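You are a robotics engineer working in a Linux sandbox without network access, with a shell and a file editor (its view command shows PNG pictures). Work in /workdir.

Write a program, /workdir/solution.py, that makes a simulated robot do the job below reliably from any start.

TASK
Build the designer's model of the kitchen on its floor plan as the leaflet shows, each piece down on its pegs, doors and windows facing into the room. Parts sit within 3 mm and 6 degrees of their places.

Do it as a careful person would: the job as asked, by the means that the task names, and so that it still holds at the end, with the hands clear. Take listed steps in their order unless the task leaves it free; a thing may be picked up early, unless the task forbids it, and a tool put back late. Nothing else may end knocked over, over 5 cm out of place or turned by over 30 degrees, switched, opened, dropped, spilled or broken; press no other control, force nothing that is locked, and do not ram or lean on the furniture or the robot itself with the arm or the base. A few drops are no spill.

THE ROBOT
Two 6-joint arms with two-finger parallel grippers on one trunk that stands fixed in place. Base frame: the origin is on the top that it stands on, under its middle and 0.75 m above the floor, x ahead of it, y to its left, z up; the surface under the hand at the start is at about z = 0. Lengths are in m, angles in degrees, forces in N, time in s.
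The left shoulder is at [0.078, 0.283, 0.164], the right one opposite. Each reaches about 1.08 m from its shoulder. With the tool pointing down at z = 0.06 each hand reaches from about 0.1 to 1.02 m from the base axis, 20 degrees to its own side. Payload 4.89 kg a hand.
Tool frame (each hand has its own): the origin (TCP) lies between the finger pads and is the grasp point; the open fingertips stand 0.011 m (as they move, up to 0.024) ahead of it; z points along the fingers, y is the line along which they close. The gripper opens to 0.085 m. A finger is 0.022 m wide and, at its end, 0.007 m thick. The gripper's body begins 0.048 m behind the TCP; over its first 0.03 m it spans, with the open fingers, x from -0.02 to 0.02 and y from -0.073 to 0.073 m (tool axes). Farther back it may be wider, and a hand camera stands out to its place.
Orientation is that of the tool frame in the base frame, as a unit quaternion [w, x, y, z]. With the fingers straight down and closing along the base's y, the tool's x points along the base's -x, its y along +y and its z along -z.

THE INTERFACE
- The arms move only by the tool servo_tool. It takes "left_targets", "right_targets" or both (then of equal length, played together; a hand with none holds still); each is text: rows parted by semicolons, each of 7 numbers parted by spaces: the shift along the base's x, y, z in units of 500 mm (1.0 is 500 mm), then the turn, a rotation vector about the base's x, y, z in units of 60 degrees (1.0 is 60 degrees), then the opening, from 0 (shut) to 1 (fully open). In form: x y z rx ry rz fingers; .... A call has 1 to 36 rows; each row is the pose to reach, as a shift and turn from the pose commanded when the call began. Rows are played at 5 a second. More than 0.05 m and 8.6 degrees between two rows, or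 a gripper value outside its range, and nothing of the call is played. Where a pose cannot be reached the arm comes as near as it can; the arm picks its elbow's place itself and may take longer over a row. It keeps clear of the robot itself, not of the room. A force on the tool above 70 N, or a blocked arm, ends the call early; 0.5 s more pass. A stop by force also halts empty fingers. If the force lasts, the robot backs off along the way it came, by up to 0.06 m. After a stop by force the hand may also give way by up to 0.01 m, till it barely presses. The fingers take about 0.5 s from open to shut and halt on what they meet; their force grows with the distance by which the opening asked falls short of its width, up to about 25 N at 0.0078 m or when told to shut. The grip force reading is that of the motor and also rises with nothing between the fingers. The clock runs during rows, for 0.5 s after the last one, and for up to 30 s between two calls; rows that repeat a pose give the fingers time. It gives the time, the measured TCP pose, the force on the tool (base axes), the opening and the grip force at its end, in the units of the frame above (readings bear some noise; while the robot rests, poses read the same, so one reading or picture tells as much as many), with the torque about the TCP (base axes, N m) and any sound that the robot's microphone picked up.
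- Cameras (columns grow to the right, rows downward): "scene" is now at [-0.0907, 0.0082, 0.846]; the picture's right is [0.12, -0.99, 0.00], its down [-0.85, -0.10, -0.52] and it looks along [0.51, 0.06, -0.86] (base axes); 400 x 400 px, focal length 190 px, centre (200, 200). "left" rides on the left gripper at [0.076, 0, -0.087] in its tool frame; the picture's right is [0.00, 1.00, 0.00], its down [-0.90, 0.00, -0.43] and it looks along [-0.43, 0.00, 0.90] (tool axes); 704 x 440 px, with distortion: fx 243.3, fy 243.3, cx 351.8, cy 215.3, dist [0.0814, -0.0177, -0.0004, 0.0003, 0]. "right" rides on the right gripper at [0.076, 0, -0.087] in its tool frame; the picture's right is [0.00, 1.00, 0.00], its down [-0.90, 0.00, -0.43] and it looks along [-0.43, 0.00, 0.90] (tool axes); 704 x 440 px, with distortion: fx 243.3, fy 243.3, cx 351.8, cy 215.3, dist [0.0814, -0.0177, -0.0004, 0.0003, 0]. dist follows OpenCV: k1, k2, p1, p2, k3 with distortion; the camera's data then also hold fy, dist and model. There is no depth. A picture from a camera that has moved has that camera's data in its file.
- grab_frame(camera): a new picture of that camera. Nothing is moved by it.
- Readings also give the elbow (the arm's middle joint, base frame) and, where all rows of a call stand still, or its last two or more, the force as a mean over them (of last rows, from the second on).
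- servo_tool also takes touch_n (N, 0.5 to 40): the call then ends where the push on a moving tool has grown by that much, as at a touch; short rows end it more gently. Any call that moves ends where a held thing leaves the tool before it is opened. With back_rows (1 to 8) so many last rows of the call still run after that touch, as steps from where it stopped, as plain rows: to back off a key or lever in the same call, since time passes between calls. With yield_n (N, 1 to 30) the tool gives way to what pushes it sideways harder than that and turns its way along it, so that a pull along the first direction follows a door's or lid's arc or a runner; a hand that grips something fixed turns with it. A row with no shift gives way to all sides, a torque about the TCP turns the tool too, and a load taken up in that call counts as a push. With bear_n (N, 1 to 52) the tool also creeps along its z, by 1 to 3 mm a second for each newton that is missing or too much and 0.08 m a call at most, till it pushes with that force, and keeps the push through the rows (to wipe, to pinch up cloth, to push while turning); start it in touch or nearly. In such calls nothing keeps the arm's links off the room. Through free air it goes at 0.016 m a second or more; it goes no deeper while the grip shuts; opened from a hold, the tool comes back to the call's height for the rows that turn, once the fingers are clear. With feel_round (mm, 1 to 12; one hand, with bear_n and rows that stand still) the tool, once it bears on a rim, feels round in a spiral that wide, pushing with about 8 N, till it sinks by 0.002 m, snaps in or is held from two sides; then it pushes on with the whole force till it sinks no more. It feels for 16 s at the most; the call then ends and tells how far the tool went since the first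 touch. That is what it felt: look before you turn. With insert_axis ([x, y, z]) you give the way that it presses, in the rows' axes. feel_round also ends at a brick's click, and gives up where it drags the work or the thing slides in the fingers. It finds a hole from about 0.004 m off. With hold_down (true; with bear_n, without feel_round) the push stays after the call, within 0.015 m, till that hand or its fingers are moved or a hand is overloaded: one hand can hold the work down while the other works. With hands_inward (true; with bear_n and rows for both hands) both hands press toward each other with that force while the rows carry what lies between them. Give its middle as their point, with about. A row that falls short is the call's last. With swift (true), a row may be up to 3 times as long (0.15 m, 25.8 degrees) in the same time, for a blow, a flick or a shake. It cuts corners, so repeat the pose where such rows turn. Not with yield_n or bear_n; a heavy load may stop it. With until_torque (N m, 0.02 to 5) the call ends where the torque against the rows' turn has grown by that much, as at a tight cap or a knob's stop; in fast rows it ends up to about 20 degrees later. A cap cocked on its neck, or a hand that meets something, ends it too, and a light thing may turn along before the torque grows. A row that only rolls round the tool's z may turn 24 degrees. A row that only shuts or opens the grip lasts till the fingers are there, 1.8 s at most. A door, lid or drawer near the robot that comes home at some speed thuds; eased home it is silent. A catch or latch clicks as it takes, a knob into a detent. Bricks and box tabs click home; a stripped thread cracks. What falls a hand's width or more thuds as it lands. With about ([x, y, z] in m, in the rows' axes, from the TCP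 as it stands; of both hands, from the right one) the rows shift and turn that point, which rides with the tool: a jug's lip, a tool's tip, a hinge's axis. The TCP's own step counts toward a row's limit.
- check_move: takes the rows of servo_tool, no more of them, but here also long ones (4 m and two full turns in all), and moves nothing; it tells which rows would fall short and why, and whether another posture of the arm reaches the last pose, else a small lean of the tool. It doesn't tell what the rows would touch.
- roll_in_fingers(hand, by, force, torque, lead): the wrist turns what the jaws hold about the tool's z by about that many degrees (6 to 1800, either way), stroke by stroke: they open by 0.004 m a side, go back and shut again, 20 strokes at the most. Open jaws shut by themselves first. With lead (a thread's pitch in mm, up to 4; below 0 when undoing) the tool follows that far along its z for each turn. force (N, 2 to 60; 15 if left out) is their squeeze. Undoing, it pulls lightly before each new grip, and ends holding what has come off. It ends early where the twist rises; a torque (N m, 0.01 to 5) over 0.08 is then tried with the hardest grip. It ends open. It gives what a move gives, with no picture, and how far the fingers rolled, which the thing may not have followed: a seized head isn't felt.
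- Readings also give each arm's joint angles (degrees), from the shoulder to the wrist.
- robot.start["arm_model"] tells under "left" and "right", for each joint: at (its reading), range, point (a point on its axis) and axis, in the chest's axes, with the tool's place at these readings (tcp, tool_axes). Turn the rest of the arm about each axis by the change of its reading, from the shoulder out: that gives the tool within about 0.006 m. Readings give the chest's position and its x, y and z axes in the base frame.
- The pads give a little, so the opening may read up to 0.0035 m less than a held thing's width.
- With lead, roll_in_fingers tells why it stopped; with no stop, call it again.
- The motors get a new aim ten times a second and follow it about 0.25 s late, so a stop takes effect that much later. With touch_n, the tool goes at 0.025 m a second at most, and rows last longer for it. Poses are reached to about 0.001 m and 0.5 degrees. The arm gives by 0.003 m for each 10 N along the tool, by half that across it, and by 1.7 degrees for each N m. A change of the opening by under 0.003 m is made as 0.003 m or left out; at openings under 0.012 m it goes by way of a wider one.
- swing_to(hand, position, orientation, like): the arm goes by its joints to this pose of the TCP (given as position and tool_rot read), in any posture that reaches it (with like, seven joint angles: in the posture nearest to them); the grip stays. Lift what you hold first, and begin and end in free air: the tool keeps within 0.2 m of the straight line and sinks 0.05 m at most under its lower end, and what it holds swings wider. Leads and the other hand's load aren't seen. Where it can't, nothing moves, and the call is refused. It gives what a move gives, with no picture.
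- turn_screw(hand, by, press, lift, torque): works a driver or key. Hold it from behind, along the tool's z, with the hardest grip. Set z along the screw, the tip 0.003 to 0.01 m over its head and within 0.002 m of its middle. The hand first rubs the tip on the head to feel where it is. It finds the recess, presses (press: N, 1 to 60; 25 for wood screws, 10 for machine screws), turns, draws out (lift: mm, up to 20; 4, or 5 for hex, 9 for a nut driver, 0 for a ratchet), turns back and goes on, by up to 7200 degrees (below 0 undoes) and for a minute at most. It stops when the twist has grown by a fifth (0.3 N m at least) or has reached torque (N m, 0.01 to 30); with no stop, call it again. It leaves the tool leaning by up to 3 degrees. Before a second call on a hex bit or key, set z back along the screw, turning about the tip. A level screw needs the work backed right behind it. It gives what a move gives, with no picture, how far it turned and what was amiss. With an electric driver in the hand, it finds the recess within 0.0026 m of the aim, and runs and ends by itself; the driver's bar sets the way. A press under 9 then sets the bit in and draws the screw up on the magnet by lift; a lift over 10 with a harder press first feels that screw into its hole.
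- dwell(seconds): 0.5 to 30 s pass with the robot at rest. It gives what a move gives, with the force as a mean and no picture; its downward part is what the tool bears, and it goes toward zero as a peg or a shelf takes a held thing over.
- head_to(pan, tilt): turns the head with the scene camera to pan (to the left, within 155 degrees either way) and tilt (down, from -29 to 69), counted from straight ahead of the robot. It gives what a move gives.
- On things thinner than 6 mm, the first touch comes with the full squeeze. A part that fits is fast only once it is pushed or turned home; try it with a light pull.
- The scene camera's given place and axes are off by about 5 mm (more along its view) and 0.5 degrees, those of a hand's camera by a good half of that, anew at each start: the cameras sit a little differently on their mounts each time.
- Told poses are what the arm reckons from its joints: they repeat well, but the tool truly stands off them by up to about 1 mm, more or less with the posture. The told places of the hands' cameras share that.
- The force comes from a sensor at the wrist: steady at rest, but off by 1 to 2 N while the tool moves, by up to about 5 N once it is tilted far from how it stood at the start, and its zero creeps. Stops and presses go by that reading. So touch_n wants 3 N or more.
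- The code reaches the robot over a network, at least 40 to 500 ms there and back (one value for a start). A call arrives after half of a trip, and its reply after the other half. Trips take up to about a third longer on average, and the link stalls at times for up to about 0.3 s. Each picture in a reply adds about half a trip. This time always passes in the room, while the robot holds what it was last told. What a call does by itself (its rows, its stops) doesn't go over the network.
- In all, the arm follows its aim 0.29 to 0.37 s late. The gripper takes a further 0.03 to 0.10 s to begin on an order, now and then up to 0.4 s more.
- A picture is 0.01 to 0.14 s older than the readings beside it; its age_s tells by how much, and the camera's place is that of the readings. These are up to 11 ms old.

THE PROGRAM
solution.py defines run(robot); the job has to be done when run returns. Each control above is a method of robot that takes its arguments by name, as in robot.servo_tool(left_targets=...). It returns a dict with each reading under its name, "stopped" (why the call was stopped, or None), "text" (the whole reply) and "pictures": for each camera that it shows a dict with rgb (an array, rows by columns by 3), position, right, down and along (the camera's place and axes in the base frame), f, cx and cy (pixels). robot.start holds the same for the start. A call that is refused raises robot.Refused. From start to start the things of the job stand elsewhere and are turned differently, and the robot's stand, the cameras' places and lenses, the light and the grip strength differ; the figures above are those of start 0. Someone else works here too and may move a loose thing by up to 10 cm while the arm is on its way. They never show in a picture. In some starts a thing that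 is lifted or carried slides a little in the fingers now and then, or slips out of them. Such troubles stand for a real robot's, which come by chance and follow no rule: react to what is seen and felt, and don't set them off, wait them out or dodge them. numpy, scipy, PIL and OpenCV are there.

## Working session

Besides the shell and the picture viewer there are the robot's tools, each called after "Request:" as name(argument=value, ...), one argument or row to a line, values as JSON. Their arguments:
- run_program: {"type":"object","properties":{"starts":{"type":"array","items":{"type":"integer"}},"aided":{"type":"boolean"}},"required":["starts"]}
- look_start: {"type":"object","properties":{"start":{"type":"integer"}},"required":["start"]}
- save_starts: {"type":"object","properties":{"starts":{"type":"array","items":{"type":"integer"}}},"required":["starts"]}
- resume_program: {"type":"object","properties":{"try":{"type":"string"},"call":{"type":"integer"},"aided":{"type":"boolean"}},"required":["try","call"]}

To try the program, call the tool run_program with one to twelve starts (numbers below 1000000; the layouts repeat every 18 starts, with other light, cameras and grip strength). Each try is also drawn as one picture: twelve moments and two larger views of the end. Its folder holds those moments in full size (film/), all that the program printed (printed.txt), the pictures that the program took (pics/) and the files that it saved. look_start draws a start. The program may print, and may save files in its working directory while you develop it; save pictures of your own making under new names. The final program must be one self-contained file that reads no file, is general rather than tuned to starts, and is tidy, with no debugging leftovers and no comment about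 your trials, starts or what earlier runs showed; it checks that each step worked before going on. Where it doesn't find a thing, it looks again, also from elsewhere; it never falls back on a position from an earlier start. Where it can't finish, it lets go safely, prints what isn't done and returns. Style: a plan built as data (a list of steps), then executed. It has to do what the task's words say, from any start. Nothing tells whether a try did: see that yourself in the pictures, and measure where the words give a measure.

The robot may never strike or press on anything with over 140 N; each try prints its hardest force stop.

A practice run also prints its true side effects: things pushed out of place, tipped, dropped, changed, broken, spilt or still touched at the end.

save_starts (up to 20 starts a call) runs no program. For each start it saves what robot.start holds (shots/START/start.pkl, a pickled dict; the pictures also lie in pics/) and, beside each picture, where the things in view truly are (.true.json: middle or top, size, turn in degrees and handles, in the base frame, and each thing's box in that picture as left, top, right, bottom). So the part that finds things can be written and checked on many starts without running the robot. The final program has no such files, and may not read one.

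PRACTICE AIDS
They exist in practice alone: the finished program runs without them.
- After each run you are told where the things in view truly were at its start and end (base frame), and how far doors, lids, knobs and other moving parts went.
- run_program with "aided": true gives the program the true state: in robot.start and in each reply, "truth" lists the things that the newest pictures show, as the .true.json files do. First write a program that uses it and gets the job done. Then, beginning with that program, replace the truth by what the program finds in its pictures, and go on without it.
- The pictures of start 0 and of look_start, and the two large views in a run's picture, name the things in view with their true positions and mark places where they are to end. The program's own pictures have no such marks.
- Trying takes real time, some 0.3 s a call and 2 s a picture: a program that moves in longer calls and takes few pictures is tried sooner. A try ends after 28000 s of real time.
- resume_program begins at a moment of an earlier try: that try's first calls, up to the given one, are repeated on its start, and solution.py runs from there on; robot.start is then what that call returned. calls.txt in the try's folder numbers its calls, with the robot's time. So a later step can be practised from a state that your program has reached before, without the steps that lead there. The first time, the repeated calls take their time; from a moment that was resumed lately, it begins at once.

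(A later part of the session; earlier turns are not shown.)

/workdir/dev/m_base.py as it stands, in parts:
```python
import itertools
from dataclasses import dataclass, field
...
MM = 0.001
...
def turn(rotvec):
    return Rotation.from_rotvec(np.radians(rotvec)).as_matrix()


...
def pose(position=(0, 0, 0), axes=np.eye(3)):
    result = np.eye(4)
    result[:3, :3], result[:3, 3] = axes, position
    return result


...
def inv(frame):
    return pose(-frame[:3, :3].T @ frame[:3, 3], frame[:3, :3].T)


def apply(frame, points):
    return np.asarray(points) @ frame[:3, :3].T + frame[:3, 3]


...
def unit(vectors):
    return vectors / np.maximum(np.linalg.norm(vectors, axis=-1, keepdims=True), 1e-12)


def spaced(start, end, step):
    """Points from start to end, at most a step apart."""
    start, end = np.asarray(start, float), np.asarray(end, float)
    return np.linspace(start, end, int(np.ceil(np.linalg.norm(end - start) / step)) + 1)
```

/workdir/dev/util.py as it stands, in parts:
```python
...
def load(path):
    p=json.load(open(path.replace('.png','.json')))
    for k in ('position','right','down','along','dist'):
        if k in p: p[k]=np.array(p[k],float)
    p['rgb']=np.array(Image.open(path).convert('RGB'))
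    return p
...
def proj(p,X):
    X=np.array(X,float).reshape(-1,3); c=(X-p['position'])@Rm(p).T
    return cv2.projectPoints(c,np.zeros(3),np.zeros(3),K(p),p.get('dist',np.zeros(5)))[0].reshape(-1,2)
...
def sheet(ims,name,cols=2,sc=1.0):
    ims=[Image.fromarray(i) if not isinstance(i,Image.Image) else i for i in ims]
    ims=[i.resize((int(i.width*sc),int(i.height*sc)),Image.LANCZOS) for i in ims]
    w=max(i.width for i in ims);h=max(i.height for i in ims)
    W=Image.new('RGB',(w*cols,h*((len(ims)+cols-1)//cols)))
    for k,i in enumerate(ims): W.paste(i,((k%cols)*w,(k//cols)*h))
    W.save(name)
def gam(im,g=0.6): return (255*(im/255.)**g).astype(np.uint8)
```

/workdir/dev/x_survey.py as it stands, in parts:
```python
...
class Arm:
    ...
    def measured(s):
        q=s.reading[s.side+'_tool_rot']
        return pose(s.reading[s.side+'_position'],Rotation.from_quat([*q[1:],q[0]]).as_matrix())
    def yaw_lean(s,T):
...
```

Request:
run_program(
  starts=[9,10,11,12,13,14,15,16,17],
  aided=true,
)

```text
start 9: the program ran to its end; ended at 74 s after 45 calls; force stops 0; side effects: none; picture: runs/008_start9/film.png
truly, at the start (base frame, m): model floor middle [0.337, 0.04, 0.013], turned -90.0 degrees; model drawer chest middle [0.126, -0.259, 0.028], turned -2.0 degrees; model beadboard niche middle [0.333, -0.187, 0.017], turned 37.0 degrees; model china cupboard middle [0.136, -0.163, 0.024], turned -1.0 degrees; model pantry middle [0.465, -0.184, 0.066], turned -122.0 degrees; model pantry middle [0.444, -0.295, 0.066], turned -132.0 degrees; model crown molding middle [0.23, -0.27, 0.006], turned -99.0 degrees; model fridge middle [0.542, 0.356, 0.052], turned 69.0 degrees; model fridge cupboard middle [0.668, 0.332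, 0.016], turned -63.0 degrees; model island base middle [0.327, 0.353, 0.025], turned 171.0 degrees; model island top middle [0.229, 0.345, 0.005], turned -13.0 degrees; model sink unit middle [0.474, 0.325, 0.024], turned -174.0 degrees; model sink counter middle [0.412, 0.307, 0.012], turned 175.0 degrees; model hutch wall middle [0.399, 0.537, 0.078], turned 4.0 degrees; model arch middle [0.402, 0.487, 0.078], turned 4.0 degrees; model patio door wall middle [0.299, -0.39, 0.071], turned -86.0 degrees
truly, at the end (base frame, m): model floor middle [0.337, 0.04, 0.013], turned -90.0 degrees; model drawer chest middle [0.126, -0.259, 0.028], turned -2.0 degrees; model beadboard niche middle [0.333, -0.187, 0.017], turned 37.0 degrees; model china cupboard middle [0.136, -0.163, 0.024], turned -1.0 degrees; model pantry middle [0.465, -0.184, 0.066], turned -122.0 degrees; model pantry middle [0.444, -0.295, 0.066], turned -132.0 degrees; model crown molding middle [0.23, -0.27, 0.006], turned -99.0 degrees; model fridge middle [0.542, 0.356, 0.052], turned 69.0 degrees; model fridge cupboard middle [0.668, 0.332, 0.016], turned -63.0 degrees; model island base middle [0.327, 0.353, 0.025], turned 171.0 degrees; model island top middle [0.229, 0.345, 0.005], turned -13.0 degrees; model sink unit middle [0.474, 0.325, 0.024], turned -174.0 degrees; model sink counter middle [0.412, 0.307, 0.012], turned 175.0 degrees; model microwave middle [0.297, -0.254, 0.009], turned 156.0 degrees; model pedal bin middle [0.144, -0.325, 0.012], turned -43.0 degrees; model hutch wall middle [0.399, 0.537, 0.078], turned 4.0 degrees

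start 10: the program ran to its end; ended at 99 s after 45 calls; force stops 0; side effects: none; picture: runs/008_start10/film.png
truly, at the start (base frame, m): model floor middle [0.353, -0.059, 0.013], turned -85.0 degrees; model drawer chest middle [0.299, -0.329, 0.028], turned 1.0 degrees; model beadboard niche middle [0.52, -0.499, 0.017], turned -130.0 degrees; model china cupboard middle [0.421, -0.359, 0.024], turned -108.0 degrees; model pantry middle [0.476, -0.391, 0.066], turned 11.0 degrees; model pantry middle [0.178, -0.314, 0.066], turned 2.0 degrees; model crown molding middle [0.225, -0.345, 0.006], turned -91.0 degrees; model fridge middle [0.535, 0.263, 0.052], turned 42.0 degrees; model fridge cupboard middle [0.655, 0.26, 0.016], turned 28.0 degrees; model island base middle [0.334, 0.232, 0.025], turned 180.0 degrees; model island top middle [0.242, 0.239, 0.005], turned -4.0 degrees; model sink unit middle [0.459, 0.226, 0.024], turned 174.0 degrees; model sink counter middle [0.399, 0.243, 0.012], turned 178.0 degrees; model hutch wall middle [0.349, 0.408, 0.078], turned -7.0 degrees; model arch middle [0.343, 0.358, 0.078], turned -7.0 degrees; model patio door wall middle [0.332, -0.485, 0.071], turned -91.0 degrees
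truly, at the end (base frame, m): model floor middle [0.353, -0.059, 0.013], turned -85.0 degrees; model drawer chest middle [0.299, -0.329, 0.028], turned 1.0 degrees; model china cupboard middle [0.421, -0.359, 0.024], turned -108.0 degrees; model pantry middle [0.476, -0.391, 0.066], turned 11.0 degrees; model pantry middle [0.178, -0.314, 0.066], turned 2.0 degrees; model crown molding middle [0.225, -0.345, 0.006], turned -91.0 degrees; model fridge middle [0.535, 0.263, 0.052], turned 42.0 degrees; model fridge cupboard middle [0.655, 0.26, 0.016], turned 28.0 degrees; model island base middle [0.334, 0.232, 0.025], turned 180.0 degrees; model island top middle [0.242, 0.239, 0.005], turned -4.0 degrees; model sink unit middle [0.459, 0.226, 0.024], turned 174.0 degrees; model sink counter middle [0.399, 0.243, 0.012], turned 178.0 degrees; model pedal bin middle [0.171, -0.249, 0.012], turned -11.0 degrees; model hutch wall middle [0.349, 0.408, 0.078], turned -7.0 degrees; model arch middle [0.343, 0.358, 0.078], turned -7.0 degrees; model patio door wall middle [0.332, -0.485, 0.071], turned -91.0 degrees

start 11: the program ran to its end; ended at 75 s after 45 calls; force stops 0; side effects: none; picture: runs/008_start11/film.png
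truly, at the start (base frame, m): model floor middle [0.263, -0.071, 0.013], turned -93.0 degrees; model drawer chest middle [0.191, -0.321, 0.028], turned -88.0 degrees; model beadboard niche middle [0.243, -0.317, 0.017], turned -90.0 degrees; model china cupboard middle [0.307, -0.332, 0.024], turned -76.0 degrees; model pantry middle [0.453, -0.437, 0.066], turned -180.0 degrees; model pantry middle [0.187, -0.408, 0.066], turned 159.0 degrees; model crown molding middle [-0.04, -0.299, 0.006], turned -22.0 degrees; model fridge middle [0.502, 0.301, 0.052], turned -101.0 degrees; model fridge cupboard middle [0.492, 0.206, 0.016], turned -165.0 degrees; model island base middle [0.233, 0.222, 0.025], turned 180.0 degrees; model island top middle [0.099, 0.264, 0.005], turned 8.0 degrees; model sink unit middle [0.371, 0.22, 0.024], turned 172.0 degrees; model sink counter middle [0.297, 0.221, 0.012], turned -179.0 degrees; model hutch wall middle [0.305, 0.418, 0.078], turned 4.0 degrees; model arch middle [0.308, 0.368, 0.078], turned 4.0 degrees; model patio door wall middle [0.315, -0.505, 0.071], turned -90.0 degrees
truly, at the end (base frame, m): model floor middle [0.263, -0.071, 0.013], turned -93.0 degrees; model drawer chest middle [0.191, -0.321, 0.028], turned -88.0 degrees; model beadboard niche middle [0.243, -0.317, 0.017], turned -90.0 degrees; model china cupboard middle [0.307, -0.332, 0.024], turned -76.0 degrees; model pantry middle [0.453, -0.437, 0.066], turned -180.0 degrees; model pantry middle [0.187, -0.408, 0.066], turned 159.0 degrees; model crown molding middle [-0.04, -0.299, 0.006], turned -22.0 degrees; model fridge middle [0.502, 0.301, 0.052], turned -101.0 degrees; model fridge cupboard middle [0.492, 0.206, 0.016], turned -165.0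 degrees; model island base middle [0.233, 0.222, 0.025], turned 180.0 degrees; model island top middle [0.099, 0.264, 0.005], turned 8.0 degrees; model sink unit middle [0.371, 0.22, 0.024], turned 172.0 degrees; model sink counter middle [0.297, 0.221, 0.012], turned -179.0 degrees; model microwave middle [0.246, -0.42, 0.009], turned 41.0 degrees; model pedal bin middle [0.082, -0.296, 0.012], turned 105.0 degrees; model hutch wall middle [0.305, 0.418, 0.078], turned 4.0 degrees

start 12: the program ran to its end; ended at 71 s after 45 calls; force stops 0; side effects: none; picture: runs/008_start12/film.png
truly, at the start (base frame, m): model floor middle [0.346, 0.054, 0.013], turned -88.0 degrees; model drawer chest middle [0.456, -0.233, 0.028], turned 49.0 degrees; model beadboard niche middle [0.338, -0.202, 0.017], turned -69.0 degrees; model china cupboard middle [0.326, -0.283, 0.024], turned 177.0 degrees; model pantry middle [0.507, -0.32, 0.066], turned 78.0 degrees; model pantry middle [0.254, -0.182, 0.066], turned -88.0 degrees; model crown molding middle [0.199, -0.28, 0.006], turned 3.0 degrees; model fridge middle [0.595, 0.313, 0.052], turned 88.0 degrees; model fridge cupboard middle [0.529, 0.362, 0.016], turned 5.0 degrees; model island base middle [0.332, 0.348, 0.025], turned -173.0 degrees; model island top middle [0.236, 0.333, 0.005], turned 2.0 degrees; model sink unit middle [0.459, 0.325, 0.024], turned 177.0 degrees; model sink counter middle [0.395, 0.33, 0.012], turned -179.0 degrees; model microwave middle [0.192, -0.399, 0.009], turned -136.0 degrees; model hutch wall middle [0.339, 0.499, 0.078], turned 3.0 degrees; model arch middle [0.342, 0.449, 0.078], turned 3.0 degrees
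truly, at the end (base frame, m): model floor middle [0.346, 0.054, 0.013], turned -88.0 degrees; model drawer chest middle [0.456, -0.233, 0.028], turned 49.0 degrees; model beadboard niche middle [0.338, -0.202, 0.017], turned -69.0 degrees; model china cupboard middle [0.326, -0.283, 0.024], turned 177.0 degrees; model pantry middle [0.507, -0.32, 0.066], turned 78.0 degrees; model pantry middle [0.254, -0.182, 0.066], turned -88.0 degrees; model crown molding middle [0.199, -0.28, 0.006], turned 3.0 degrees; model fridge middle [0.595, 0.313, 0.052], turned 88.0 degrees; model fridge cupboard middle [0.529, 0.362, 0.016], turned 5.0 degrees; model island base middle [0.332, 0.348, 0.025], turned -173.0 degrees; model island top middle [0.236, 0.333, 0.005], turned 2.0 degrees; model sink unit middle [0.459, 0.325, 0.024], turned 177.0 degrees; model sink counter middle [0.395, 0.33, 0.012], turned -179.0 degrees; model microwave middle [0.192, -0.399, 0.009], turned -136.0 degrees; model pedal bin middle [0.264, -0.224, 0.012], turned 41.0 degrees; model hutch wall middle [0.339, 0.499, 0.078], turned 3.0 degrees

start 13: the program ran to its end; ended at 72 s after 45 calls; force stops 0; side effects: none; picture: runs/008_start13/film.png
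truly, at the start (base frame, m): model floor middle [0.349, -0.057, 0.013], turned -89.0 degrees; model drawer chest middle [0.29, -0.321, 0.028], turned -103.0 degrees; model beadboard niche middle [0.357, -0.306, 0.017], turned -84.0 degrees; model china cupboard middle [0.445, -0.305, 0.024], turned 164.0 degrees; model pantry middle [0.323, -0.4, 0.066], turned 124.0 degrees; model pantry middle [0.668, -0.367, 0.066], turned 93.0 degrees; model fridge middle [0.573, 0.33, 0.052], turned -55.0 degrees; model fridge cupboard middle [0.558, 0.24, 0.016], turned 118.0 degrees; model island base middle [0.33, 0.244, 0.025], turned 175.0 degrees; model island top middle [0.167, 0.238, 0.005], turned 13.0 degrees; model sink unit middle [0.46, 0.23, 0.024], turned 179.0 degrees; model sink counter middle [0.399, 0.218, 0.012], turned 177.0 degrees; model hutch wall middle [0.373, 0.41, 0.078], turned -11.0 degrees; model arch middle [0.363, 0.361, 0.078], turned -11.0 degrees; model patio door wall middle [0.441, -0.507, 0.071], turned -96.0 degrees; model window wall middle [0.435, -0.556, 0.063], turned -96.0 degrees
truly, at the end (base frame, m): model floor middle [0.349, -0.057, 0.013], turned -89.0 degrees; model drawer chest middle [0.29, -0.321, 0.028], turned -103.0 degrees; model beadboard niche middle [0.357, -0.306, 0.017], turned -84.0 degrees; model china cupboard middle [0.445, -0.305, 0.024], turned 164.0 degrees; model pantry middle [0.323, -0.4, 0.066], turned 124.0 degrees; model pantry middle [0.668, -0.367, 0.066], turned 93.0 degrees; model crown molding middle [0.193, -0.435, 0.006], turned 71.0 degrees; model fridge middle [0.573, 0.33, 0.052], turned -55.0 degrees; model fridge cupboard middle [0.558, 0.24, 0.016], turned 118.0 degrees; model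 island base middle [0.33, 0.244, 0.025], turned 175.0 degrees; model island top middle [0.167, 0.238, 0.005], turned 13.0 degrees; model sink unit middle [0.46, 0.23, 0.024], turned 179.0 degrees; model sink counter middle [0.399, 0.218, 0.012], turned 177.0 degrees; model microwave middle [0.092, -0.277, 0.009], turned 162.0 degrees; model pedal bin middle [0.209, -0.287, 0.012], turned -179.0 degrees; model hutch wall middle [0.373, 0.41, 0.078], turned -11.0 degrees

start 14: the program ran to its end; ended at 72 s after 45 calls; force stops 0; side effects: none; picture: runs/008_start14/film.png
truly, at the start (base frame, m): model floor middle [0.361, 0.057, 0.013], turned -94.0 degrees; model drawer chest middle [0.335, -0.201, 0.028], turned -33.0 degrees; model beadboard niche middle [0.604, -0.3, 0.017], turned -13.0 degrees; model china cupboard middle [0.414, -0.221, 0.024], turned -102.0 degrees; model pantry middle [0.155, -0.311, 0.066], turned 130.0 degrees; model pantry middle [0.619, -0.228, 0.066], turned -97.0 degrees; model crown molding middle [0.223, -0.243, 0.006], turned 103.0 degrees; model fridge middle [0.561, 0.416, 0.052], turned 87.0 degrees; model fridge cupboard middle [0.588, 0.348, 0.016], turned 177.0 degrees; model island base middle [0.32, 0.33, 0.025], turned -178.0 degrees; model sink unit middle [0.467, 0.378, 0.024], turned -173.0 degrees; model sink counter middle [0.388, 0.334, 0.012], turned -175.0 degrees; model microwave middle [0.439, -0.3, 0.009], turned 18.0 degrees; model hutch wall middle [0.261, 0.509, 0.078], turned 10.0 degrees; model patio door wall middle [0.372, -0.393, 0.071], turned -94.0 degrees; model window wall middle [0.369, -0.443, 0.063], turned -94.0 degrees
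truly, at the end (base frame, m): model floor middle [0.361, 0.057, 0.013], turned -94.0 degrees; model drawer chest middle [0.335, -0.201, 0.028], turned -33.0 degrees; model beadboard niche middle [0.604, -0.3, 0.017], turned -13.0 degrees; model china cupboard middle [0.414, -0.221, 0.024], turned -102.0 degrees; model pantry middle [0.155, -0.311, 0.066], turned 130.0 degrees; model pantry middle [0.619, -0.228, 0.066], turned -97.0 degrees; model crown molding middle [0.223, -0.243, 0.006], turned 103.0 degrees; model fridge middle [0.561, 0.416, 0.052], turned 87.0 degrees; model fridge cupboard middle [0.588, 0.348, 0.016], turned 177.0 degrees; model island base middle [0.32, 0.33, 0.025], turned -178.0 degrees; model island top middle [0.199, 0.335, 0.005], turned -10.0 degrees; model sink unit middle [0.467, 0.378, 0.024], turned -173.0 degrees; model sink counter middle [0.388, 0.334, 0.012], turned -175.0 degrees; model microwave middle [0.439, -0.3, 0.009], turned 18.0 degrees; model pedal bin middle [0.032, -0.153, 0.012], turned -125.0 degrees; model hutch wall middle [0.261, 0.509, 0.078], turned 10.0 degrees

start 15: the program ran to its end; ended at 80 s after 45 calls; force stops 0; side effects: none; picture: runs/008_start15/film.png
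truly, at the start (base frame, m): model floor middle [0.357, 0.027, 0.013], turned -92.0 degrees; model drawer chest middle [0.39, -0.489, 0.028], turned 173.0 degrees; model beadboard niche middle [0.381, -0.241, 0.017], turned -6.0 degrees; model china cupboard middle [0.303, -0.25, 0.024], turned 104.0 degrees; model pantry middle [0.596, -0.227, 0.066], turned -94.0 degrees; model pantry middle [0.222, -0.209, 0.066], turned 169.0 degrees; model crown molding middle [0.143, -0.3, 0.006], turned 7.0 degrees; model fridge middle [0.557, 0.325, 0.052], turned 130.0 degrees; model fridge cupboard middle [0.484, 0.454, 0.016], turned 87.0 degrees; model island base middle [0.324, 0.299, 0.025], turned -175.0 degrees; model island top middle [0.222, 0.338, 0.005], turned 0.0 degrees; model sink unit middle [0.466, 0.326, 0.024], turned -175.0 degrees; model sink counter middle [0.39, 0.332, 0.012], turned -178.0 degrees; model microwave middle [0.657, -0.375, 0.009], turned -51.0 degrees; model hutch wall middle [0.289, 0.493, 0.078], turned 0.0 degrees; model arch middle [0.289, 0.443, 0.078], turned 0.0 degrees
truly, at the end (base frame, m): model floor middle [0.357, 0.027, 0.013], turned -92.0 degrees; model drawer chest middle [0.39, -0.489, 0.028], turned 173.0 degrees; model beadboard niche middle [0.381, -0.241, 0.017], turned -6.0 degrees; model china cupboard middle [0.303, -0.25, 0.024], turned 104.0 degrees; model pantry middle [0.596, -0.227, 0.066], turned -94.0 degrees; model pantry middle [0.222, -0.209, 0.066], turned 169.0 degrees; model crown molding middle [0.143, -0.3, 0.006], turned 7.0 degrees; model fridge middle [0.557, 0.325, 0.052], turned 130.0 degrees; model fridge cupboard middle [0.484, 0.454, 0.016], turned 87.0 degrees; model island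 base middle [0.324, 0.299, 0.025], turned -175.0 degrees; model island top middle [0.222, 0.338, 0.005], turned 0.0 degrees; model sink unit middle [0.466, 0.326, 0.024], turned -175.0 degrees; model sink counter middle [0.39, 0.332, 0.012], turned -178.0 degrees; model microwave middle [0.657, -0.375, 0.009], turned -51.0 degrees; model pedal bin middle [0.161, -0.152, 0.012], turned -159.0 degrees; model hutch wall middle [0.289, 0.493, 0.078], turned 0.0 degrees

start 16: the program ran to its end; ended at 81 s after 45 calls; force stops 0; side effects: none; picture: runs/008_start16/film.png
truly, at the start (base frame, m): model floor middle [0.369, 0.036, 0.013], turned -91.0 degrees; model drawer chest middle [0.026, -0.217, 0.028], turned 140.0 degrees; model beadboard niche middle [0.366, -0.204, 0.017], turned -88.0 degrees; model china cupboard middle [0.405, -0.211, 0.024], turned -93.0 degrees; model pantry middle [0.551, -0.358, 0.066], turned -49.0 degrees; model pantry middle [0.224, -0.256, 0.066], turned -69.0 degrees; model crown molding middle [0.166, -0.199, 0.006], turned 175.0 degrees; model fridge middle [0.556, 0.45, 0.052], turned 107.0 degrees; model fridge cupboard middle [0.641, 0.332, 0.016], turned -98.0 degrees; model island base middle [0.32, 0.303, 0.025], turned -179.0 degrees; model sink unit middle [0.472, 0.303, 0.024], turned -175.0 degrees; model sink counter middle [0.405, 0.338, 0.012], turned -180.0 degrees; model microwave middle [0.466, -0.234, 0.009], turned -20.0 degrees; model hutch wall middle [0.326, 0.507, 0.078], turned -3.0 degrees; model arch middle [0.324, 0.457, 0.078], turned -3.0 degrees; model patio door wall middle [0.341, -0.37, 0.071], turned -70.0 degrees
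truly, at the end (base frame, m): model floor middle [0.369, 0.036, 0.013], turned -91.0 degrees; model drawer chest middle [0.026, -0.217, 0.028], turned 140.0 degrees; model beadboard niche middle [0.366, -0.204, 0.017], turned -88.0 degrees; model china cupboard middle [0.405, -0.211, 0.024], turned -93.0 degrees; model pantry middle [0.551, -0.358, 0.066], turned -49.0 degrees; model pantry middle [0.224, -0.256, 0.066], turned -69.0 degrees; model crown molding middle [0.166, -0.199, 0.006], turned 175.0 degrees; model fridge middle [0.556, 0.45, 0.052], turned 107.0 degrees; model fridge cupboard middle [0.641, 0.332, 0.016], turned -98.0 degrees; model island base middle [0.32, 0.303, 0.025], turned -179.0 degrees; model island top middle [0.181, 0.338, 0.005], turned -5.0 degrees; model sink unit middle [0.472, 0.303, 0.024], turned -175.0 degrees; model sink counter middle [0.405, 0.338, 0.012], turned -180.0 degrees; model microwave middle [0.466, -0.234, 0.009], turned -20.0 degrees; model pedal bin middle [0.295, -0.269, 0.012], turned 80.0 degrees; model hutch wall middle [0.326, 0.507, 0.078], turned -3.0 degrees

start 17: the program ran to its end; ended at 72 s after 45 calls; force stops 0; side effects: none; picture: runs/008_start17/film.png
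truly, at the start (base frame, m): model floor middle [0.348, 0.037, 0.013], turned -91.0 degrees; model drawer chest middle [0.298, -0.214, 0.028], turned -76.0 degrees; model beadboard niche middle [0.376, -0.216, 0.017], turned -85.0 degrees; model china cupboard middle [0.426, -0.214, 0.024], turned -95.0 degrees; model pantry middle [0.406, -0.303, 0.066], turned -159.0 degrees; model pantry middle [0.585, -0.232, 0.066], turned 51.0 degrees; model crown molding middle [0.144, -0.289, 0.006], turned -128.0 degrees; model fridge middle [0.548, 0.513, 0.052], turned 14.0 degrees; model fridge cupboard middle [0.538, 0.404, 0.016], turned -12.0 degrees; model island base middle [0.332, 0.361, 0.025], turned -176.0 degrees; model island top middle [0.207, 0.358, 0.005], turned -89.0 degrees; model sink unit middle [0.45, 0.303, 0.024], turned -179.0 degrees; model sink counter middle [0.395, 0.33, 0.012], turned -179.0 degrees; model microwave middle [0.231, -0.315, 0.009], turned 130.0 degrees; model hutch wall middle [0.349, 0.523, 0.078], turned -6.0 degrees; model arch middle [0.343, 0.474, 0.078], turned -6.0 degrees
truly, at the end (base frame, m): model floor middle [0.348, 0.037, 0.013], turned -91.0 degrees; model drawer chest middle [0.298, -0.214, 0.028], turned -76.0 degrees; model beadboard niche middle [0.376, -0.216, 0.017], turned -85.0 degrees; model china cupboard middle [0.426, -0.214, 0.024], turned -95.0 degrees; model pantry middle [0.406, -0.303, 0.066], turned -159.0 degrees; model pantry middle [0.585, -0.232, 0.066], turned 51.0 degrees; model crown molding middle [0.144, -0.289, 0.006], turned -128.0 degrees; model fridge middle [0.548, 0.513, 0.052], turned 14.0 degrees; model fridge cupboard middle [0.538, 0.404, 0.016], turned -12.0 degrees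; model island base middle [0.332, 0.361, 0.025], turned -176.0 degrees; model island top middle [0.207, 0.358, 0.005], turned -89.0 degrees; model sink unit middle [0.45, 0.303, 0.024], turned -179.0 degrees; model sink counter middle [0.395, 0.33, 0.012], turned -179.0 degrees; model microwave middle [0.231, -0.315, 0.009], turned 130.0 degrees; model pedal bin middle [0.217, -0.167, 0.012], turned -97.0 degrees; model hutch wall middle [0.349, 0.523, 0.078], turned -6.0 degrees
```

```bash
cd /workdir && cat > dev/t1.py <<'EOF'
import sys; sys.path.insert(0,'dev')
from util import *
o=pickle.load(open('runs/007_start0/survey.pkl','rb'))
p=o[0]['pic']
o2=pickle.load(open('runs/004_start0/ex2.pkl','rb'))
p=o2[0]['pic']
S=4
xs=np.arange(-190,190,1/S); ys=np.arange(140,-140,-1/S)
Xg,Yg=np.meshgrid(xs,ys); a=np.radians(-89)
P=np.stack([0.346+(Xg*np.cos(a)-Yg*np.sin(a))/1000,0.046+(Xg*np.sin(a)+Yg*np.cos(a))/1000,0*Xg+0.02],-1)
uv=proj(p,P.reshape(-1,3)).reshape(*Xg.shape,2).astype(np.float32)
im=cv2.remap(p['rgb'],uv[...,0],uv[...,1],cv2.INTER_CUBIC)
for x in range(-180,190,20):
    cv2.line(im,((x+190)*S,0),((x+190)*S,14),(255,0,0),1); cv2.putText(im,str(x),((x+190)*S-14,28),0,0.45,(255,255,0),1)
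for y in range(-140,140,20):
    cv2.line(im,(0,(140-y)*S),(14,(140-y)*S),(255,0,0),1); cv2.putText(im,str(y),(14,(140-y)*S+4),0,0.45,(255,255,0),1)
Image.fromarray(im).save('pics/a.png')
EOF
python3 dev/t1.py
```

```text
(no output)
```

View /workdir/pics/a.png

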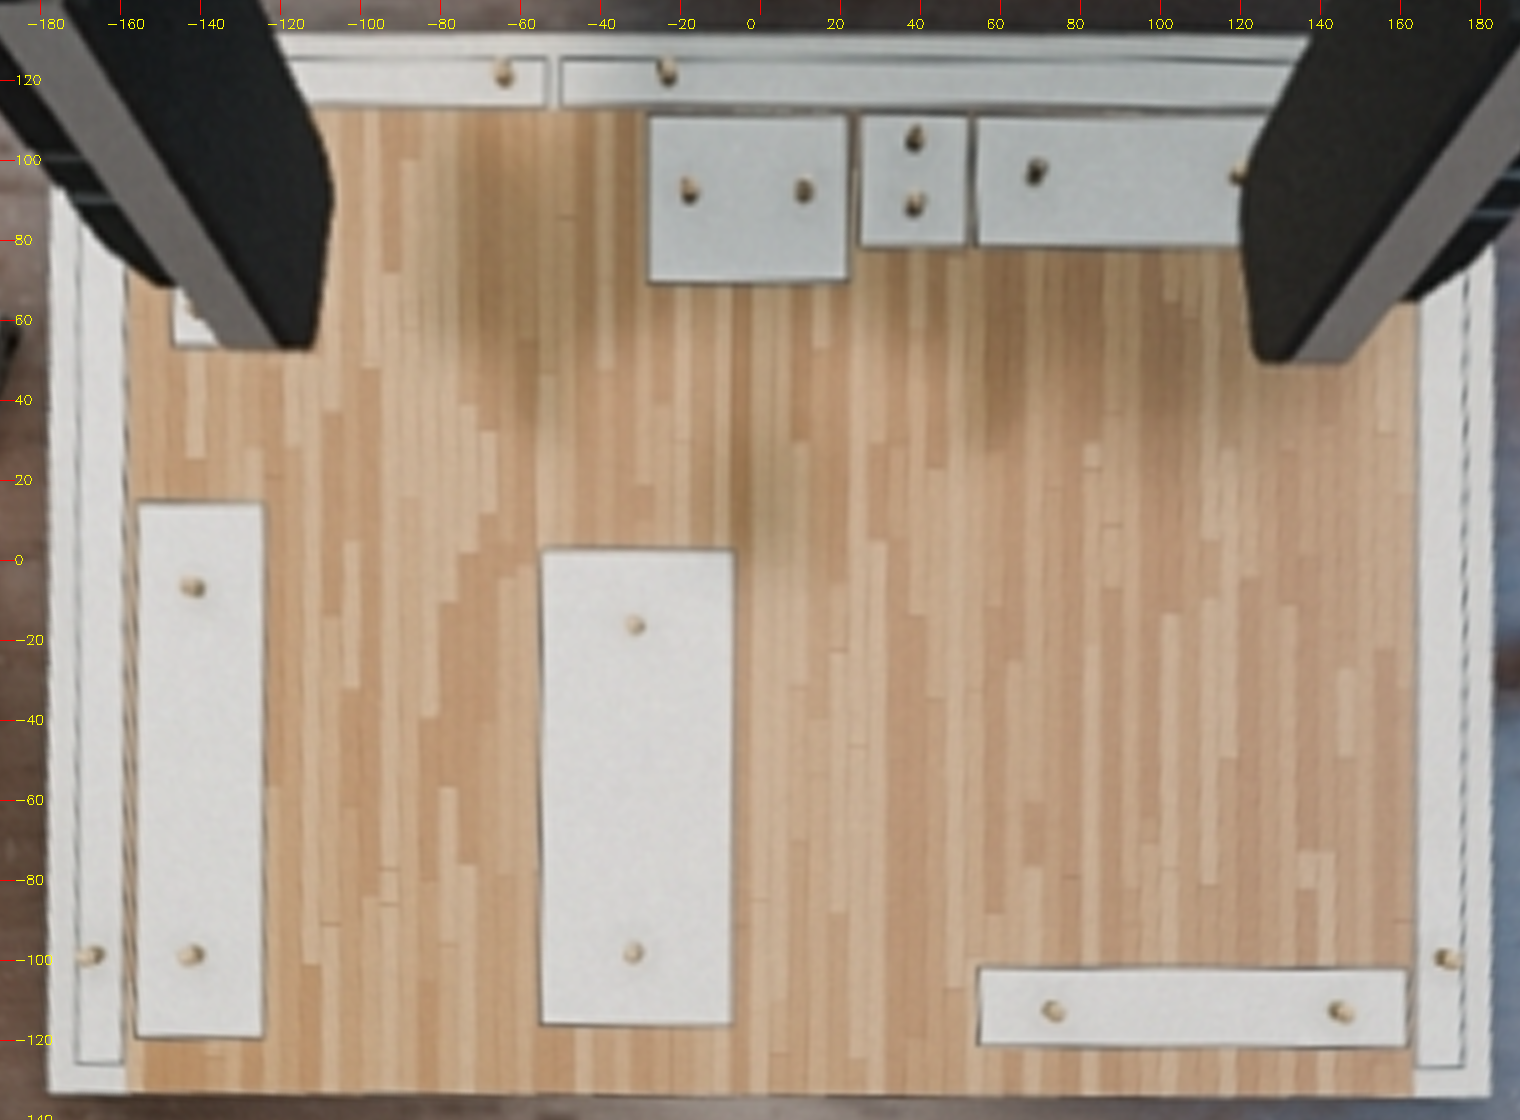

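```bash
cd /workdir && cat > dev/m_solid.py <<'EOF'


class Boxes:
    """A set of turned boxes: their middles, axes and half sizes."""

    def __init__(self, middles=(), axes=(), halves=()):
        self.middles = np.reshape(middles, (-1, 3))
        self.axes = np.reshape(axes, (-1, 3, 3))
        self.halves = np.reshape(halves, (-1, 3))

    @classmethod
    def spanning(cls, *spans):
        """Boxes from (x0, x1, y0, y1, z0, z1), given in mm."""
        ends = np.reshape(spans, (-1, 3, 2)) * MM
        return cls(ends.mean(2), [np.eye(3)] * len(ends), np.ptp(ends, axis=2) / 2)

    def __len__(self):
        return len(self.middles)

    def __add__(self, other):
        return Boxes(*(np.concatenate([getattr(self, name), getattr(other, name)])
                       for name in ("middles", "axes", "halves")))

    def __getitem__(self, index):
        return Boxes(self.middles[index], self.axes[index], self.halves[index])

    def at(self, frame):
        return Boxes(apply(frame, self.middles), frame[:3, :3] @ self.axes, self.halves)

    def grown(self, margin):
        return Boxes(self.middles, self.axes, self.halves + margin)

    def corners(self):
        signs = np.array(list(itertools.product((-1, 1), repeat=3)))
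        return self.middles[:, None] + (signs * self.halves[:, None]) @ self.axes.transpose(0, 2, 1)

    def distances(self, points):
        """Distance of each point from each box, as boxes by points."""
        local = (np.reshape(points, (1, -1, 3)) - self.middles[:, None]) @ self.axes
        return np.linalg.norm(np.maximum(np.abs(local) - self.halves[:, None], 0), axis=2)

    def hide(self, eye, points):
        """Which of the points lie behind or inside a box, as seen from the eye."""
        origin = (eye - self.middles)[:, None] @ self.axes
        ways = (points - eye) @ self.axes + 1e-12
        near = (-np.sign(ways) * self.halves[:, None] - origin) / ways
        far = (np.sign(ways) * self.halves[:, None] - origin) / ways
        enter, leave = near.max(2), far.min(2)
        return ((enter < leave) & (enter < 1) & (leave > 0)).any(0)

    def gap(self, other, enough=0.05):
        """The least gap to the other boxes, below zero where they overlap."""
        if not len(self) or not len(other):
            return enough
        reach = np.linalg.norm(self.halves, axis=1)
        theirs, mine = np.nonzero(other.distances(self.middles) - reach < enough)
        if not len(mine):
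            return enough
        first, second = self.axes[mine].transpose(0, 2, 1), other.axes[theirs].transpose(0, 2, 1)
        crossed = unit(np.cross(first[:, :, None], second[:, None]).reshape(-1, 9, 3))
        ways = np.concatenate([first, second, crossed], axis=1)
        apart = np.abs(ways @ (other.middles[theirs] - self.middles[mine])[:, :, None])
        apart -= np.abs(ways @ self.axes[mine]) @ self.halves[mine][:, :, None]
        apart -= np.abs(ways @ other.axes[theirs]) @ other.halves[theirs][:, :, None]
        apart[np.linalg.norm(ways, axis=2) < 0.5] = -np.inf
        return min(enough, apart.max(axis=1).min())


@dataclass
class Balls:
    """A set of balls, which stands for the round links of an arm."""
    middles: np.ndarray
    radii: np.ndarray

    def __add__(self, other):
        return Balls(np.vstack([self.middles, other.middles]), np.r_[self.radii, other.radii])

    def gap(self, other):
        if isinstance(other, Boxes):
            return (other.distances(self.middles) - self.radii).min(initial=1.0)
        apart = np.linalg.norm(self.middles[:, None] - other.middles, axis=2)
        return (apart - self.radii[:, None] - other.radii).min()

    def hide(self, eye, points):
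        ways, offsets = unit(points - eye), self.middles - eye
        along = ways @ offsets.T
        aside = (offsets ** 2).sum(1) - along ** 2
        before = along < np.linalg.norm(points - eye, axis=1)[:, None]
        return ((aside < self.radii ** 2) & (along > 0) & before).any(1)
EOF
cat > dev/m_body.py <<'EOF'


# ----------------------------------------------------------------------------
# The robot's shape
# ----------------------------------------------------------------------------

DOWN = np.diag([-1.0, 1.0, -1.0])
FULL_OPENING = 0.085
WRIST_BEHIND_TCP, WRIST_ASIDE, WRIST_LINK = 0.242, 0.134, 0.1
UPPER_ARM, FOREARM = 0.425, 0.392
HEAD_POST = Boxes.spanning((-160, 35, -45, 45, 0, 60), (-160, -15, -35, 35, 0, 900))


def tool_pose(position, yaw, lean=(0, 0, 0)):
    """The tool pointing down, turned by yaw and then leaned by a rotation vector."""
    return pose(position, turn(lean) @ turn(yaw * Z) @ DOWN)


def fingertip_reach(width):
    """How far the fingertips stand ahead of the TCP at an opening."""
    return np.sqrt(0.0571 ** 2 - (0.0376 - (FULL_OPENING - width) / 2) ** 2) - 0.0323


@functools.lru_cache(maxsize=None)
def hand_boxes(width_mm):
    """The gripper and its camera in the tool frame.  The first two boxes are the pads."""
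    half, tip = width_mm / 2, fingertip_reach(width_mm * MM) / MM
    finger = [(-11, 11, half, half + 7, tip - 38, tip),
              (-7.5, 7.5, half + 7, half + 13, tip - 38, tip - 6),
              (-14, 14, half + 1, half + 15, tip - 50, tip - 34),
              (-14, 14, half + 15, half + 31, tip - 56, tip - 42),
              (-20, 20, half * 0.4, half * 0.9 + 12, -75, tip - 50),
              (-14, 14, 30, half * 0.6 + 48, -75, tip - 56),
              (-14, 14, 30, half * 0.3 + 62, -97, -62)]
    spans = []
    for x0, x1, y0, y1, z0, z1 in finger:
        spans += [(x0, x1, y0, y1, z0, z1), (x0, x1, -y1, -y0, z0, z1)]
    return Boxes.spanning(*spans, (-17, 17, -22, 22, -104, -50), (-17, 17, -42, 42, -104, -68),
                          (-38, 38, -38, 38, -160, -102), (-58, -37, -17, 17, -123, -82),
                          (37, 66, -4, 4, -126, -104), (62, 97, -12, 12, -118, -81))


def hand_at(tool, width):
    return hand_boxes(round(width / MM)).at(tool)


@dataclass
class Posture:
    """How an arm stands for a tool pose: its plane's heading, its wrist's turn and its links."""
    heading: float
    twist: float
    links: Balls


def posture_for(shoulder, tool):
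    """The elbow-up posture that reaches a tool pose, or None."""
    inward = -np.sign(shoulder[1])
    along = tool[:3, 2]
    wrist = tool[:3, 3] - WRIST_BEHIND_TCP * along
    offset = wrist - shoulder
    radius = np.hypot(*offset[:2])
    if radius < WRIST_ASIDE + 0.01:
        return None
    heading = np.arctan2(offset[1], offset[0]) - inward * np.arcsin(WRIST_ASIDE / radius)
    ahead = np.array([np.cos(heading), np.sin(heading), 0])
    across = np.cross(Z, ahead)
    aside = inward * across
    hinge = unit(np.cross(along, across))
    twist = np.degrees(np.arctan2(np.cross(hinge, tool[:3, 0]) @ along, -hinge @ tool[:3, 0]))
    fore_end = wrist - WRIST_LINK * hinge - WRIST_ASIDE * aside
    chord = fore_end - shoulder
    length = np.linalg.norm(chord)
    if not 0.13 < length < UPPER_ARM + FOREARM - 0.01:
        return None
    part = (length ** 2 + UPPER_ARM ** 2 - FOREARM ** 2) / (2 * length)
    elbow = (shoulder + part * unit(chord)
             + np.sqrt(UPPER_ARM ** 2 - part ** 2) * np.cross(unit(chord), across))
    tubes = [(shoulder * [1, 1, -0.1], shoulder * [1, 1, 0], 0.078),
             (shoulder * [1, 1, 0.2], shoulder + 0.02 * Z, 0.062),
             (shoulder, shoulder + 0.165 * aside, 0.062),
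             (shoulder + 0.138 * aside, elbow + 0.138 * aside, 0.055),
             (elbow + 0.165 * aside, elbow + 0.01 * aside, 0.062),
             (elbow, fore_end, 0.043),
             (fore_end - 0.02 * aside, fore_end + WRIST_ASIDE * aside, 0.043),
             (wrist - (WRIST_LINK + 0.03) * hinge, wrist, 0.043),
             (wrist - 0.03 * along, wrist + 0.08 * along, 0.043)]
    chains = [spaced(start, end, 0.5 * girth) for start, end, girth in tubes]
    radii = np.repeat([girth for _, _, girth in tubes], [len(chain) for chain in chains])
    return Posture(np.degrees(heading), twist, Balls(np.vstack(chains), radii))
EOF
cat > dev/m_view.py <<'EOF'


# ----------------------------------------------------------------------------
# Pictures, and fitting the edges of a known shape to them
# ----------------------------------------------------------------------------

def nudged(frame, values):
    """A pose moved along and turned about its own axes: three shifts, three turns."""
    return frame @ pose(values[:3], turn(values[3:6]))


class View:
    """A picture with its camera's pose, and what of it the robot itself covers."""

    def __init__(self, picture, mount=np.zeros(6), covers=()):
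        self.rgb = picture["rgb"].astype(np.float32)
        self.focal = np.array([picture["f"], picture.get("fy", picture["f"])])
        self.centre = np.array([picture["cx"], picture["cy"]])
        self.lens = np.asarray(picture.get("dist", np.zeros(5)), float)
        axes = np.column_stack([picture["right"], picture["down"], picture["along"]])
        self.told = pose(picture["position"], Rotation.from_matrix(axes).as_matrix())
        self.camera = nudged(self.told, mount)
        self.free = self.uncovered(covers)

    @property
    def eye(self):
        return self.camera[:3, 3]

    def uncovered(self, covers, coarse=4):
        rows, columns = self.rgb.shape[:2]
        grid = np.mgrid[:rows:coarse, :columns:coarse][::-1].transpose(1, 2, 0) + (coarse - 1) / 2
        matrix = np.array([[self.focal[0], 0, self.centre[0]], [0, self.focal[1], self.centre[1]], Z])
        flat = cv2.undistortPoints(grid.reshape(-1, 1, 2), matrix, self.lens).reshape(-1, 2)
        far = apply(self.camera, unit(np.column_stack([flat, np.ones(len(flat))])))
        covered = np.zeros(len(far), bool)
        for solid in covers:
            covered |= solid.hide(self.eye, far)
        covered = ndimage.binary_dilation(covered.reshape(grid.shape[:2]))
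        free = ~np.kron(covered, np.ones((coarse, coarse), bool))[:rows, :columns]
        free[:3] = free[-3:] = free[:, :3] = free[:, -3:] = False
        return free

    def pixels(self, points):
        """Where points of the camera's own frame show; off the picture if they don't."""
        depth = points[..., 2]
        x, y = (points[..., i] / np.maximum(depth, 1e-6) for i in (0, 1))
        square = x * x + y * y
        shown = (depth > 0.01) & (square < 3.0)
        square = np.minimum(square, 3.0)
        k1, k2, p1, p2, k3 = self.lens
        bulge = 1 + square * (k1 + square * (k2 + square * k3))
        bent = np.stack([x * bulge + 2 * p1 * x * y + p2 * (square + 2 * x * x),
                         y * bulge + 2 * p2 * x * y + p1 * (square + 2 * y * y)], axis=-1)
        return np.where(shown[..., None], bent * self.focal + self.centre, -50.0)

    def project(self, points):
        return self.pixels(apply(inv(self.camera), points))

    def shows(self, pixels):
        rows, columns = self.free.shape
        return self.free[np.clip(pixels[..., 1] + 0.5, 0, rows - 1).astype(int),
                         np.clip(pixels[..., 0] + 0.5, 0, columns - 1).astype(int)]

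    def colours(self, pixels, how=cv2.INTER_CUBIC):
        maps = pixels.reshape(-1, pixels.shape[-2], 2).astype(np.float32)
        found = cv2.remap(self.rgb, maps, None, how, borderMode=cv2.BORDER_REPLICATE)
        return found.reshape(*pixels.shape[:-1], 3)

    def find_edges(self, pixels, normals, radius, bright_side):
        """Along each normal: the offset of the best edge within the radius, and its strength."""
        steps = np.arange(-radius - 3, radius + 3.01, 0.5)
        lines = pixels[:, None] + steps[:, None] * normals[:, None]
        sideways = (normals[:, ::-1] * [1, -1])[:, None]
        profile = sum(self.colours(lines + shift * sideways) for shift in (-1, 0, 1)) / 3
        slope = 2 * ndimage.gaussian_filter1d(profile, 1.3, axis=1, order=1)
        if bright_side:
            strength = np.maximum(slope @ [0.2, 0.3, 0.5], 0)
        else:
            strength = np.sqrt((slope ** 2).mean(2))
        before, here, after = strength[:, 5:-7], strength[:, 6:-6], strength[:, 7:-5]
        offsets = steps[6:-6]
        peak = (here >= before) & (here > after)
        merit = peak * np.sqrt(here) * np.exp(-(offsets / radius) ** 2)
        best = np.arange(len(pixels)), merit.argmax(1)
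        bend = np.minimum(before[best] - 2 * here[best] + after[best], -1e-6)
        fine = 0.25 * (before[best] - after[best]) / bend
        return offsets[best[1]] + np.clip(fine, -0.25, 0.25), here[best] * peak[best]


@dataclass
class Outline:
    """Sample points on a shape's edges, with each edge's direction and number."""
    points: np.ndarray
    ways: np.ndarray
    numbers: np.ndarray
    solid: Boxes = field(default_factory=Boxes)
    printed: bool = False

    @classmethod
    def of(cls, edges, step, **more):
        points, ways, numbers = [], [], []
        for number, (start, end) in enumerate(np.asarray(edges, float)):
            length = np.linalg.norm(end - start)
            inset = min(1.5 * MM, 0.3 * length) * unit(end - start)
            samples = spaced(start + inset, end - inset, min(step, max(length / 6, 2 * MM)))
            points += list(samples)
            ways += [unit(end - start)] * len(samples)
            numbers += [number] * len(samples)
        return cls(np.array(points), np.array(ways), np.array(numbers), **more)

    def seen(self, view, frame, others):
        """The samples that a view shows of the shape at a pose."""
        points = apply(frame, self.points)
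        index = np.flatnonzero(view.shows(view.project(points)))
        blockers = self.solid.grown(-0.15 * MM).at(frame) + others
        return index[~blockers.hide(view.eye, points[index])]


@dataclass
class Match:
    """What one view says about an outline: for each sample, where the edge was found."""
    view: View
    index: np.ndarray
    normals: np.ndarray
    found: np.ndarray
    strength: np.ndarray
    misses: np.ndarray = None

    @property
    def hits(self):
        return (self.strength > FAINT_EDGE) & (np.abs(self.misses) < 1.0)


FAINT_EDGE = 2.0


def match_edges(outline, view, frame, others, radius):
    index = outline.seen(view, frame, others)
    points = apply(frame, outline.points[index])
    pixels = view.project(points)
    tangents = view.project(points + MM * outline.ways[index] @ frame[:3, :3].T) - pixels
    scale = MM * view.focal[0] / np.linalg.norm(points - view.eye, axis=1)
    keep = np.linalg.norm(tangents, axis=1) > 0.3 * scale
    index, pixels, normals = index[keep], pixels[keep], unit(tangents[keep])[:, ::-1] * [1, -1]
    if len(index) < 3:
        return None
    offsets, strength = view.find_edges(pixels, normals, radius, outline.printed)
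    return Match(view, index, normals, pixels + offsets[:, None] * normals, strength, -offsets)


def fit_outline(outline, views, frame_for, doubts, radii, others=Boxes()):
    """Adjust values, which start at zero, till the outline lies on the pictures' edges.

    frame_for(values, view) is the shape's pose as that view sees it; doubts tell how far each
    value may well be off; radii are the search widths, in pixels, of the successive rounds.
    Returns the values, their covariance and the last round's matches.
    """
    doubts = np.asarray(doubts, float)
    values, steps = np.zeros(len(doubts)), np.diag(doubts * 1e-3)
    stiffness, matches = np.diag(doubts ** -2), []

    def misses_at(trial):
        return np.concatenate([
            ((m.view.project(apply(frame_for(trial, m.view), outline.points[m.index])) - m.found)
             * m.normals).sum(1) for m in matches])

    for radius in radii:
        matches = [match_edges(outline, view, frame_for(values, view), others, radius)
                   for view in views]
        matches = [m for m in matches if m]
        if not matches:
            break
        misses = misses_at(values)
        slopes = np.column_stack([(misses_at(values + step) - misses) / step.sum() for step in steps])
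        strength = np.concatenate([m.strength for m in matches])
        trust = np.clip((strength - FAINT_EDGE) / 6, 0, 1)
        change = np.zeros(len(doubts))
        for softness in np.array([0.5, 0.3, 0.2, 0.15, 0.15]) * radius + 0.15:
            weights = trust / (1 + ((misses + slopes @ change) / softness) ** 2) ** 2
            stiffness = slopes.T @ (weights[:, None] * slopes) + np.diag(doubts ** -2)
            change = -np.linalg.solve(stiffness, slopes.T @ (weights * misses) + values / doubts ** 2)
        values = values + change
        ends = np.cumsum([len(m.index) for m in matches])[:-1]
        for m, part in zip(matches, np.split(misses + slopes @ change, ends)):
            m.misses = part
    return values, np.linalg.inv(stiffness), matches


def share_hit(matches):
    """The share of the expected edge points that were found in place."""
    return np.concatenate([m.hits for m in matches]).mean() if matches else 0.0


def slid(frame, values):
    """A pose shifted on the table and turned about the vertical."""
    return pose(frame[:3, 3] + [values[0], values[1], 0], turn(values[2] * Z) @ frame[:3, :3])
EOF
sed -i 's/^import itertools/import functools\nimport itertools/' dev/m_base.py
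cat > dev/dv.py <<'EOF'
import sys,pickle,glob,time,os
sys.path.insert(0,'/workdir/dev')
from util import sheet,gam,Image
MODS=[m for m in ['base','solid','body','view','kit','floor','detect','arm','plan','work'] if os.path.exists(f'/workdir/dev/m_{m}.py')]
exec(compile(''.join(open(f'/workdir/dev/m_{m}.py').read() for m in MODS),'sol','exec'),globals())
SH={'left':np.array([0.06,0.42,0.164]),'right':np.array([0.06,-0.42,0.164])}
def tool_of(r,side):
    q=r[side+'_tool_rot']; return pose(r[side+'_position'],Rotation.from_quat([*q[1:],q[0]]).as_matrix())
def survey(s): return pickle.load(open(f'/workdir/runs/{"007" if s<9 else "008"}_start{s}/survey.pkl','rb'))
def mkview(x,mount=np.zeros(6)):
    r=x['r'];side=x['side'];other='left' if side=='right' else 'right'
    cov=[hand_at(tool_of(r,side),r[side+'_width'])[:-2].grown(0.001),hand_at(tool_of(r,other),r[other+'_width'])]+[posture_for(SH[k],tool_of(r,k)).links for k in SH]
    v=View(x['pic'],mount,cov); v.side=side; return v
def truth(o):
    d={}
    for x in o:
        for t in x['truth'] or []: d[(t['name'].replace('model ',''),tuple(t['centre']))]=t
    return d
def draw(v,pts,col=(255,0,0),im=None,sc=2):
    if im is None: im=cv2.resize(v.rgb.astype(np.uint8),None,fx=sc,fy=sc,interpolation=cv2.INTER_CUBIC)
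    for p in v.project(pts): 
        q=np.round((p+0.5)*sc-0.5).astype(int)
        if 0<=q[0]<im.shape[1] and 0<=q[1]<im.shape[0]: im[q[1]:q[1]+1+(sc>2),q[0]:q[0]+1+(sc>2)]=col
    return im
EOF
cat > dev/t2.py <<'EOF'
from dv import *
o=survey(11)
ims=[]
for i in (3,4,9,17):
    t=time.time(); v=mkview(o[i]); print(time.time()-t)
    im=gam(v.rgb,0.6); im[~v.free]=(im[~v.free]*0.7+np.array([70,0,0])).astype(np.uint8); ims.append(im)
sheet(ims,'pics/a.png',2,0.9)
for x in o[:10]:
    P=posture_for(SH['right'],tool_of(x['r'],'right')); print(round(P.heading,1),round(P.twist,1),x['r']['right_joint angles'])
EOF
python3 dev/t2.py
```

```text
0.23917818069458008
0.19643330574035645
0.17108464241027832
0.19612979888916016
37.9 -37.7 [37.9, 3.3, 0.0, 95.0, 90.5, 84.0, 37.6]
39.9 -129.7 [39.9, 0.7, 0.0, 112.9, 113.4, 90.1, 129.8]
43.5 46.4 [43.5, 5.2, 0.0, 108.2, 113.5, 90.2, -46.3]
44.2 135.7 [44.1, -7.6, 0.0, 113.0, 105.5, 90.1, -135.7]
15.2 73.3 [15.2, -37.5, 0.0, 127.4, 83.1, 114.1, -73.3]
15.1 73.4 [15.1, -10.3, 0.0, 110.8, 93.6, 114.1, -73.4]
15.1 73.4 [15.1, 11.6, 0.0, 84.2, 89.0, 114.1, -73.4]
15.0 -16.2 [15.0, 6.0, 0.0, 89.1, 88.1, 114.0, 16.3]
15.1 -105.2 [15.0, -6.2, 0.0, 107.2, 101.2, 89.9, 105.2]
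15.1 -105.2 [15.1, -37.7, 0.0, 127.5, 90.0, 90.0, 105.2]
```

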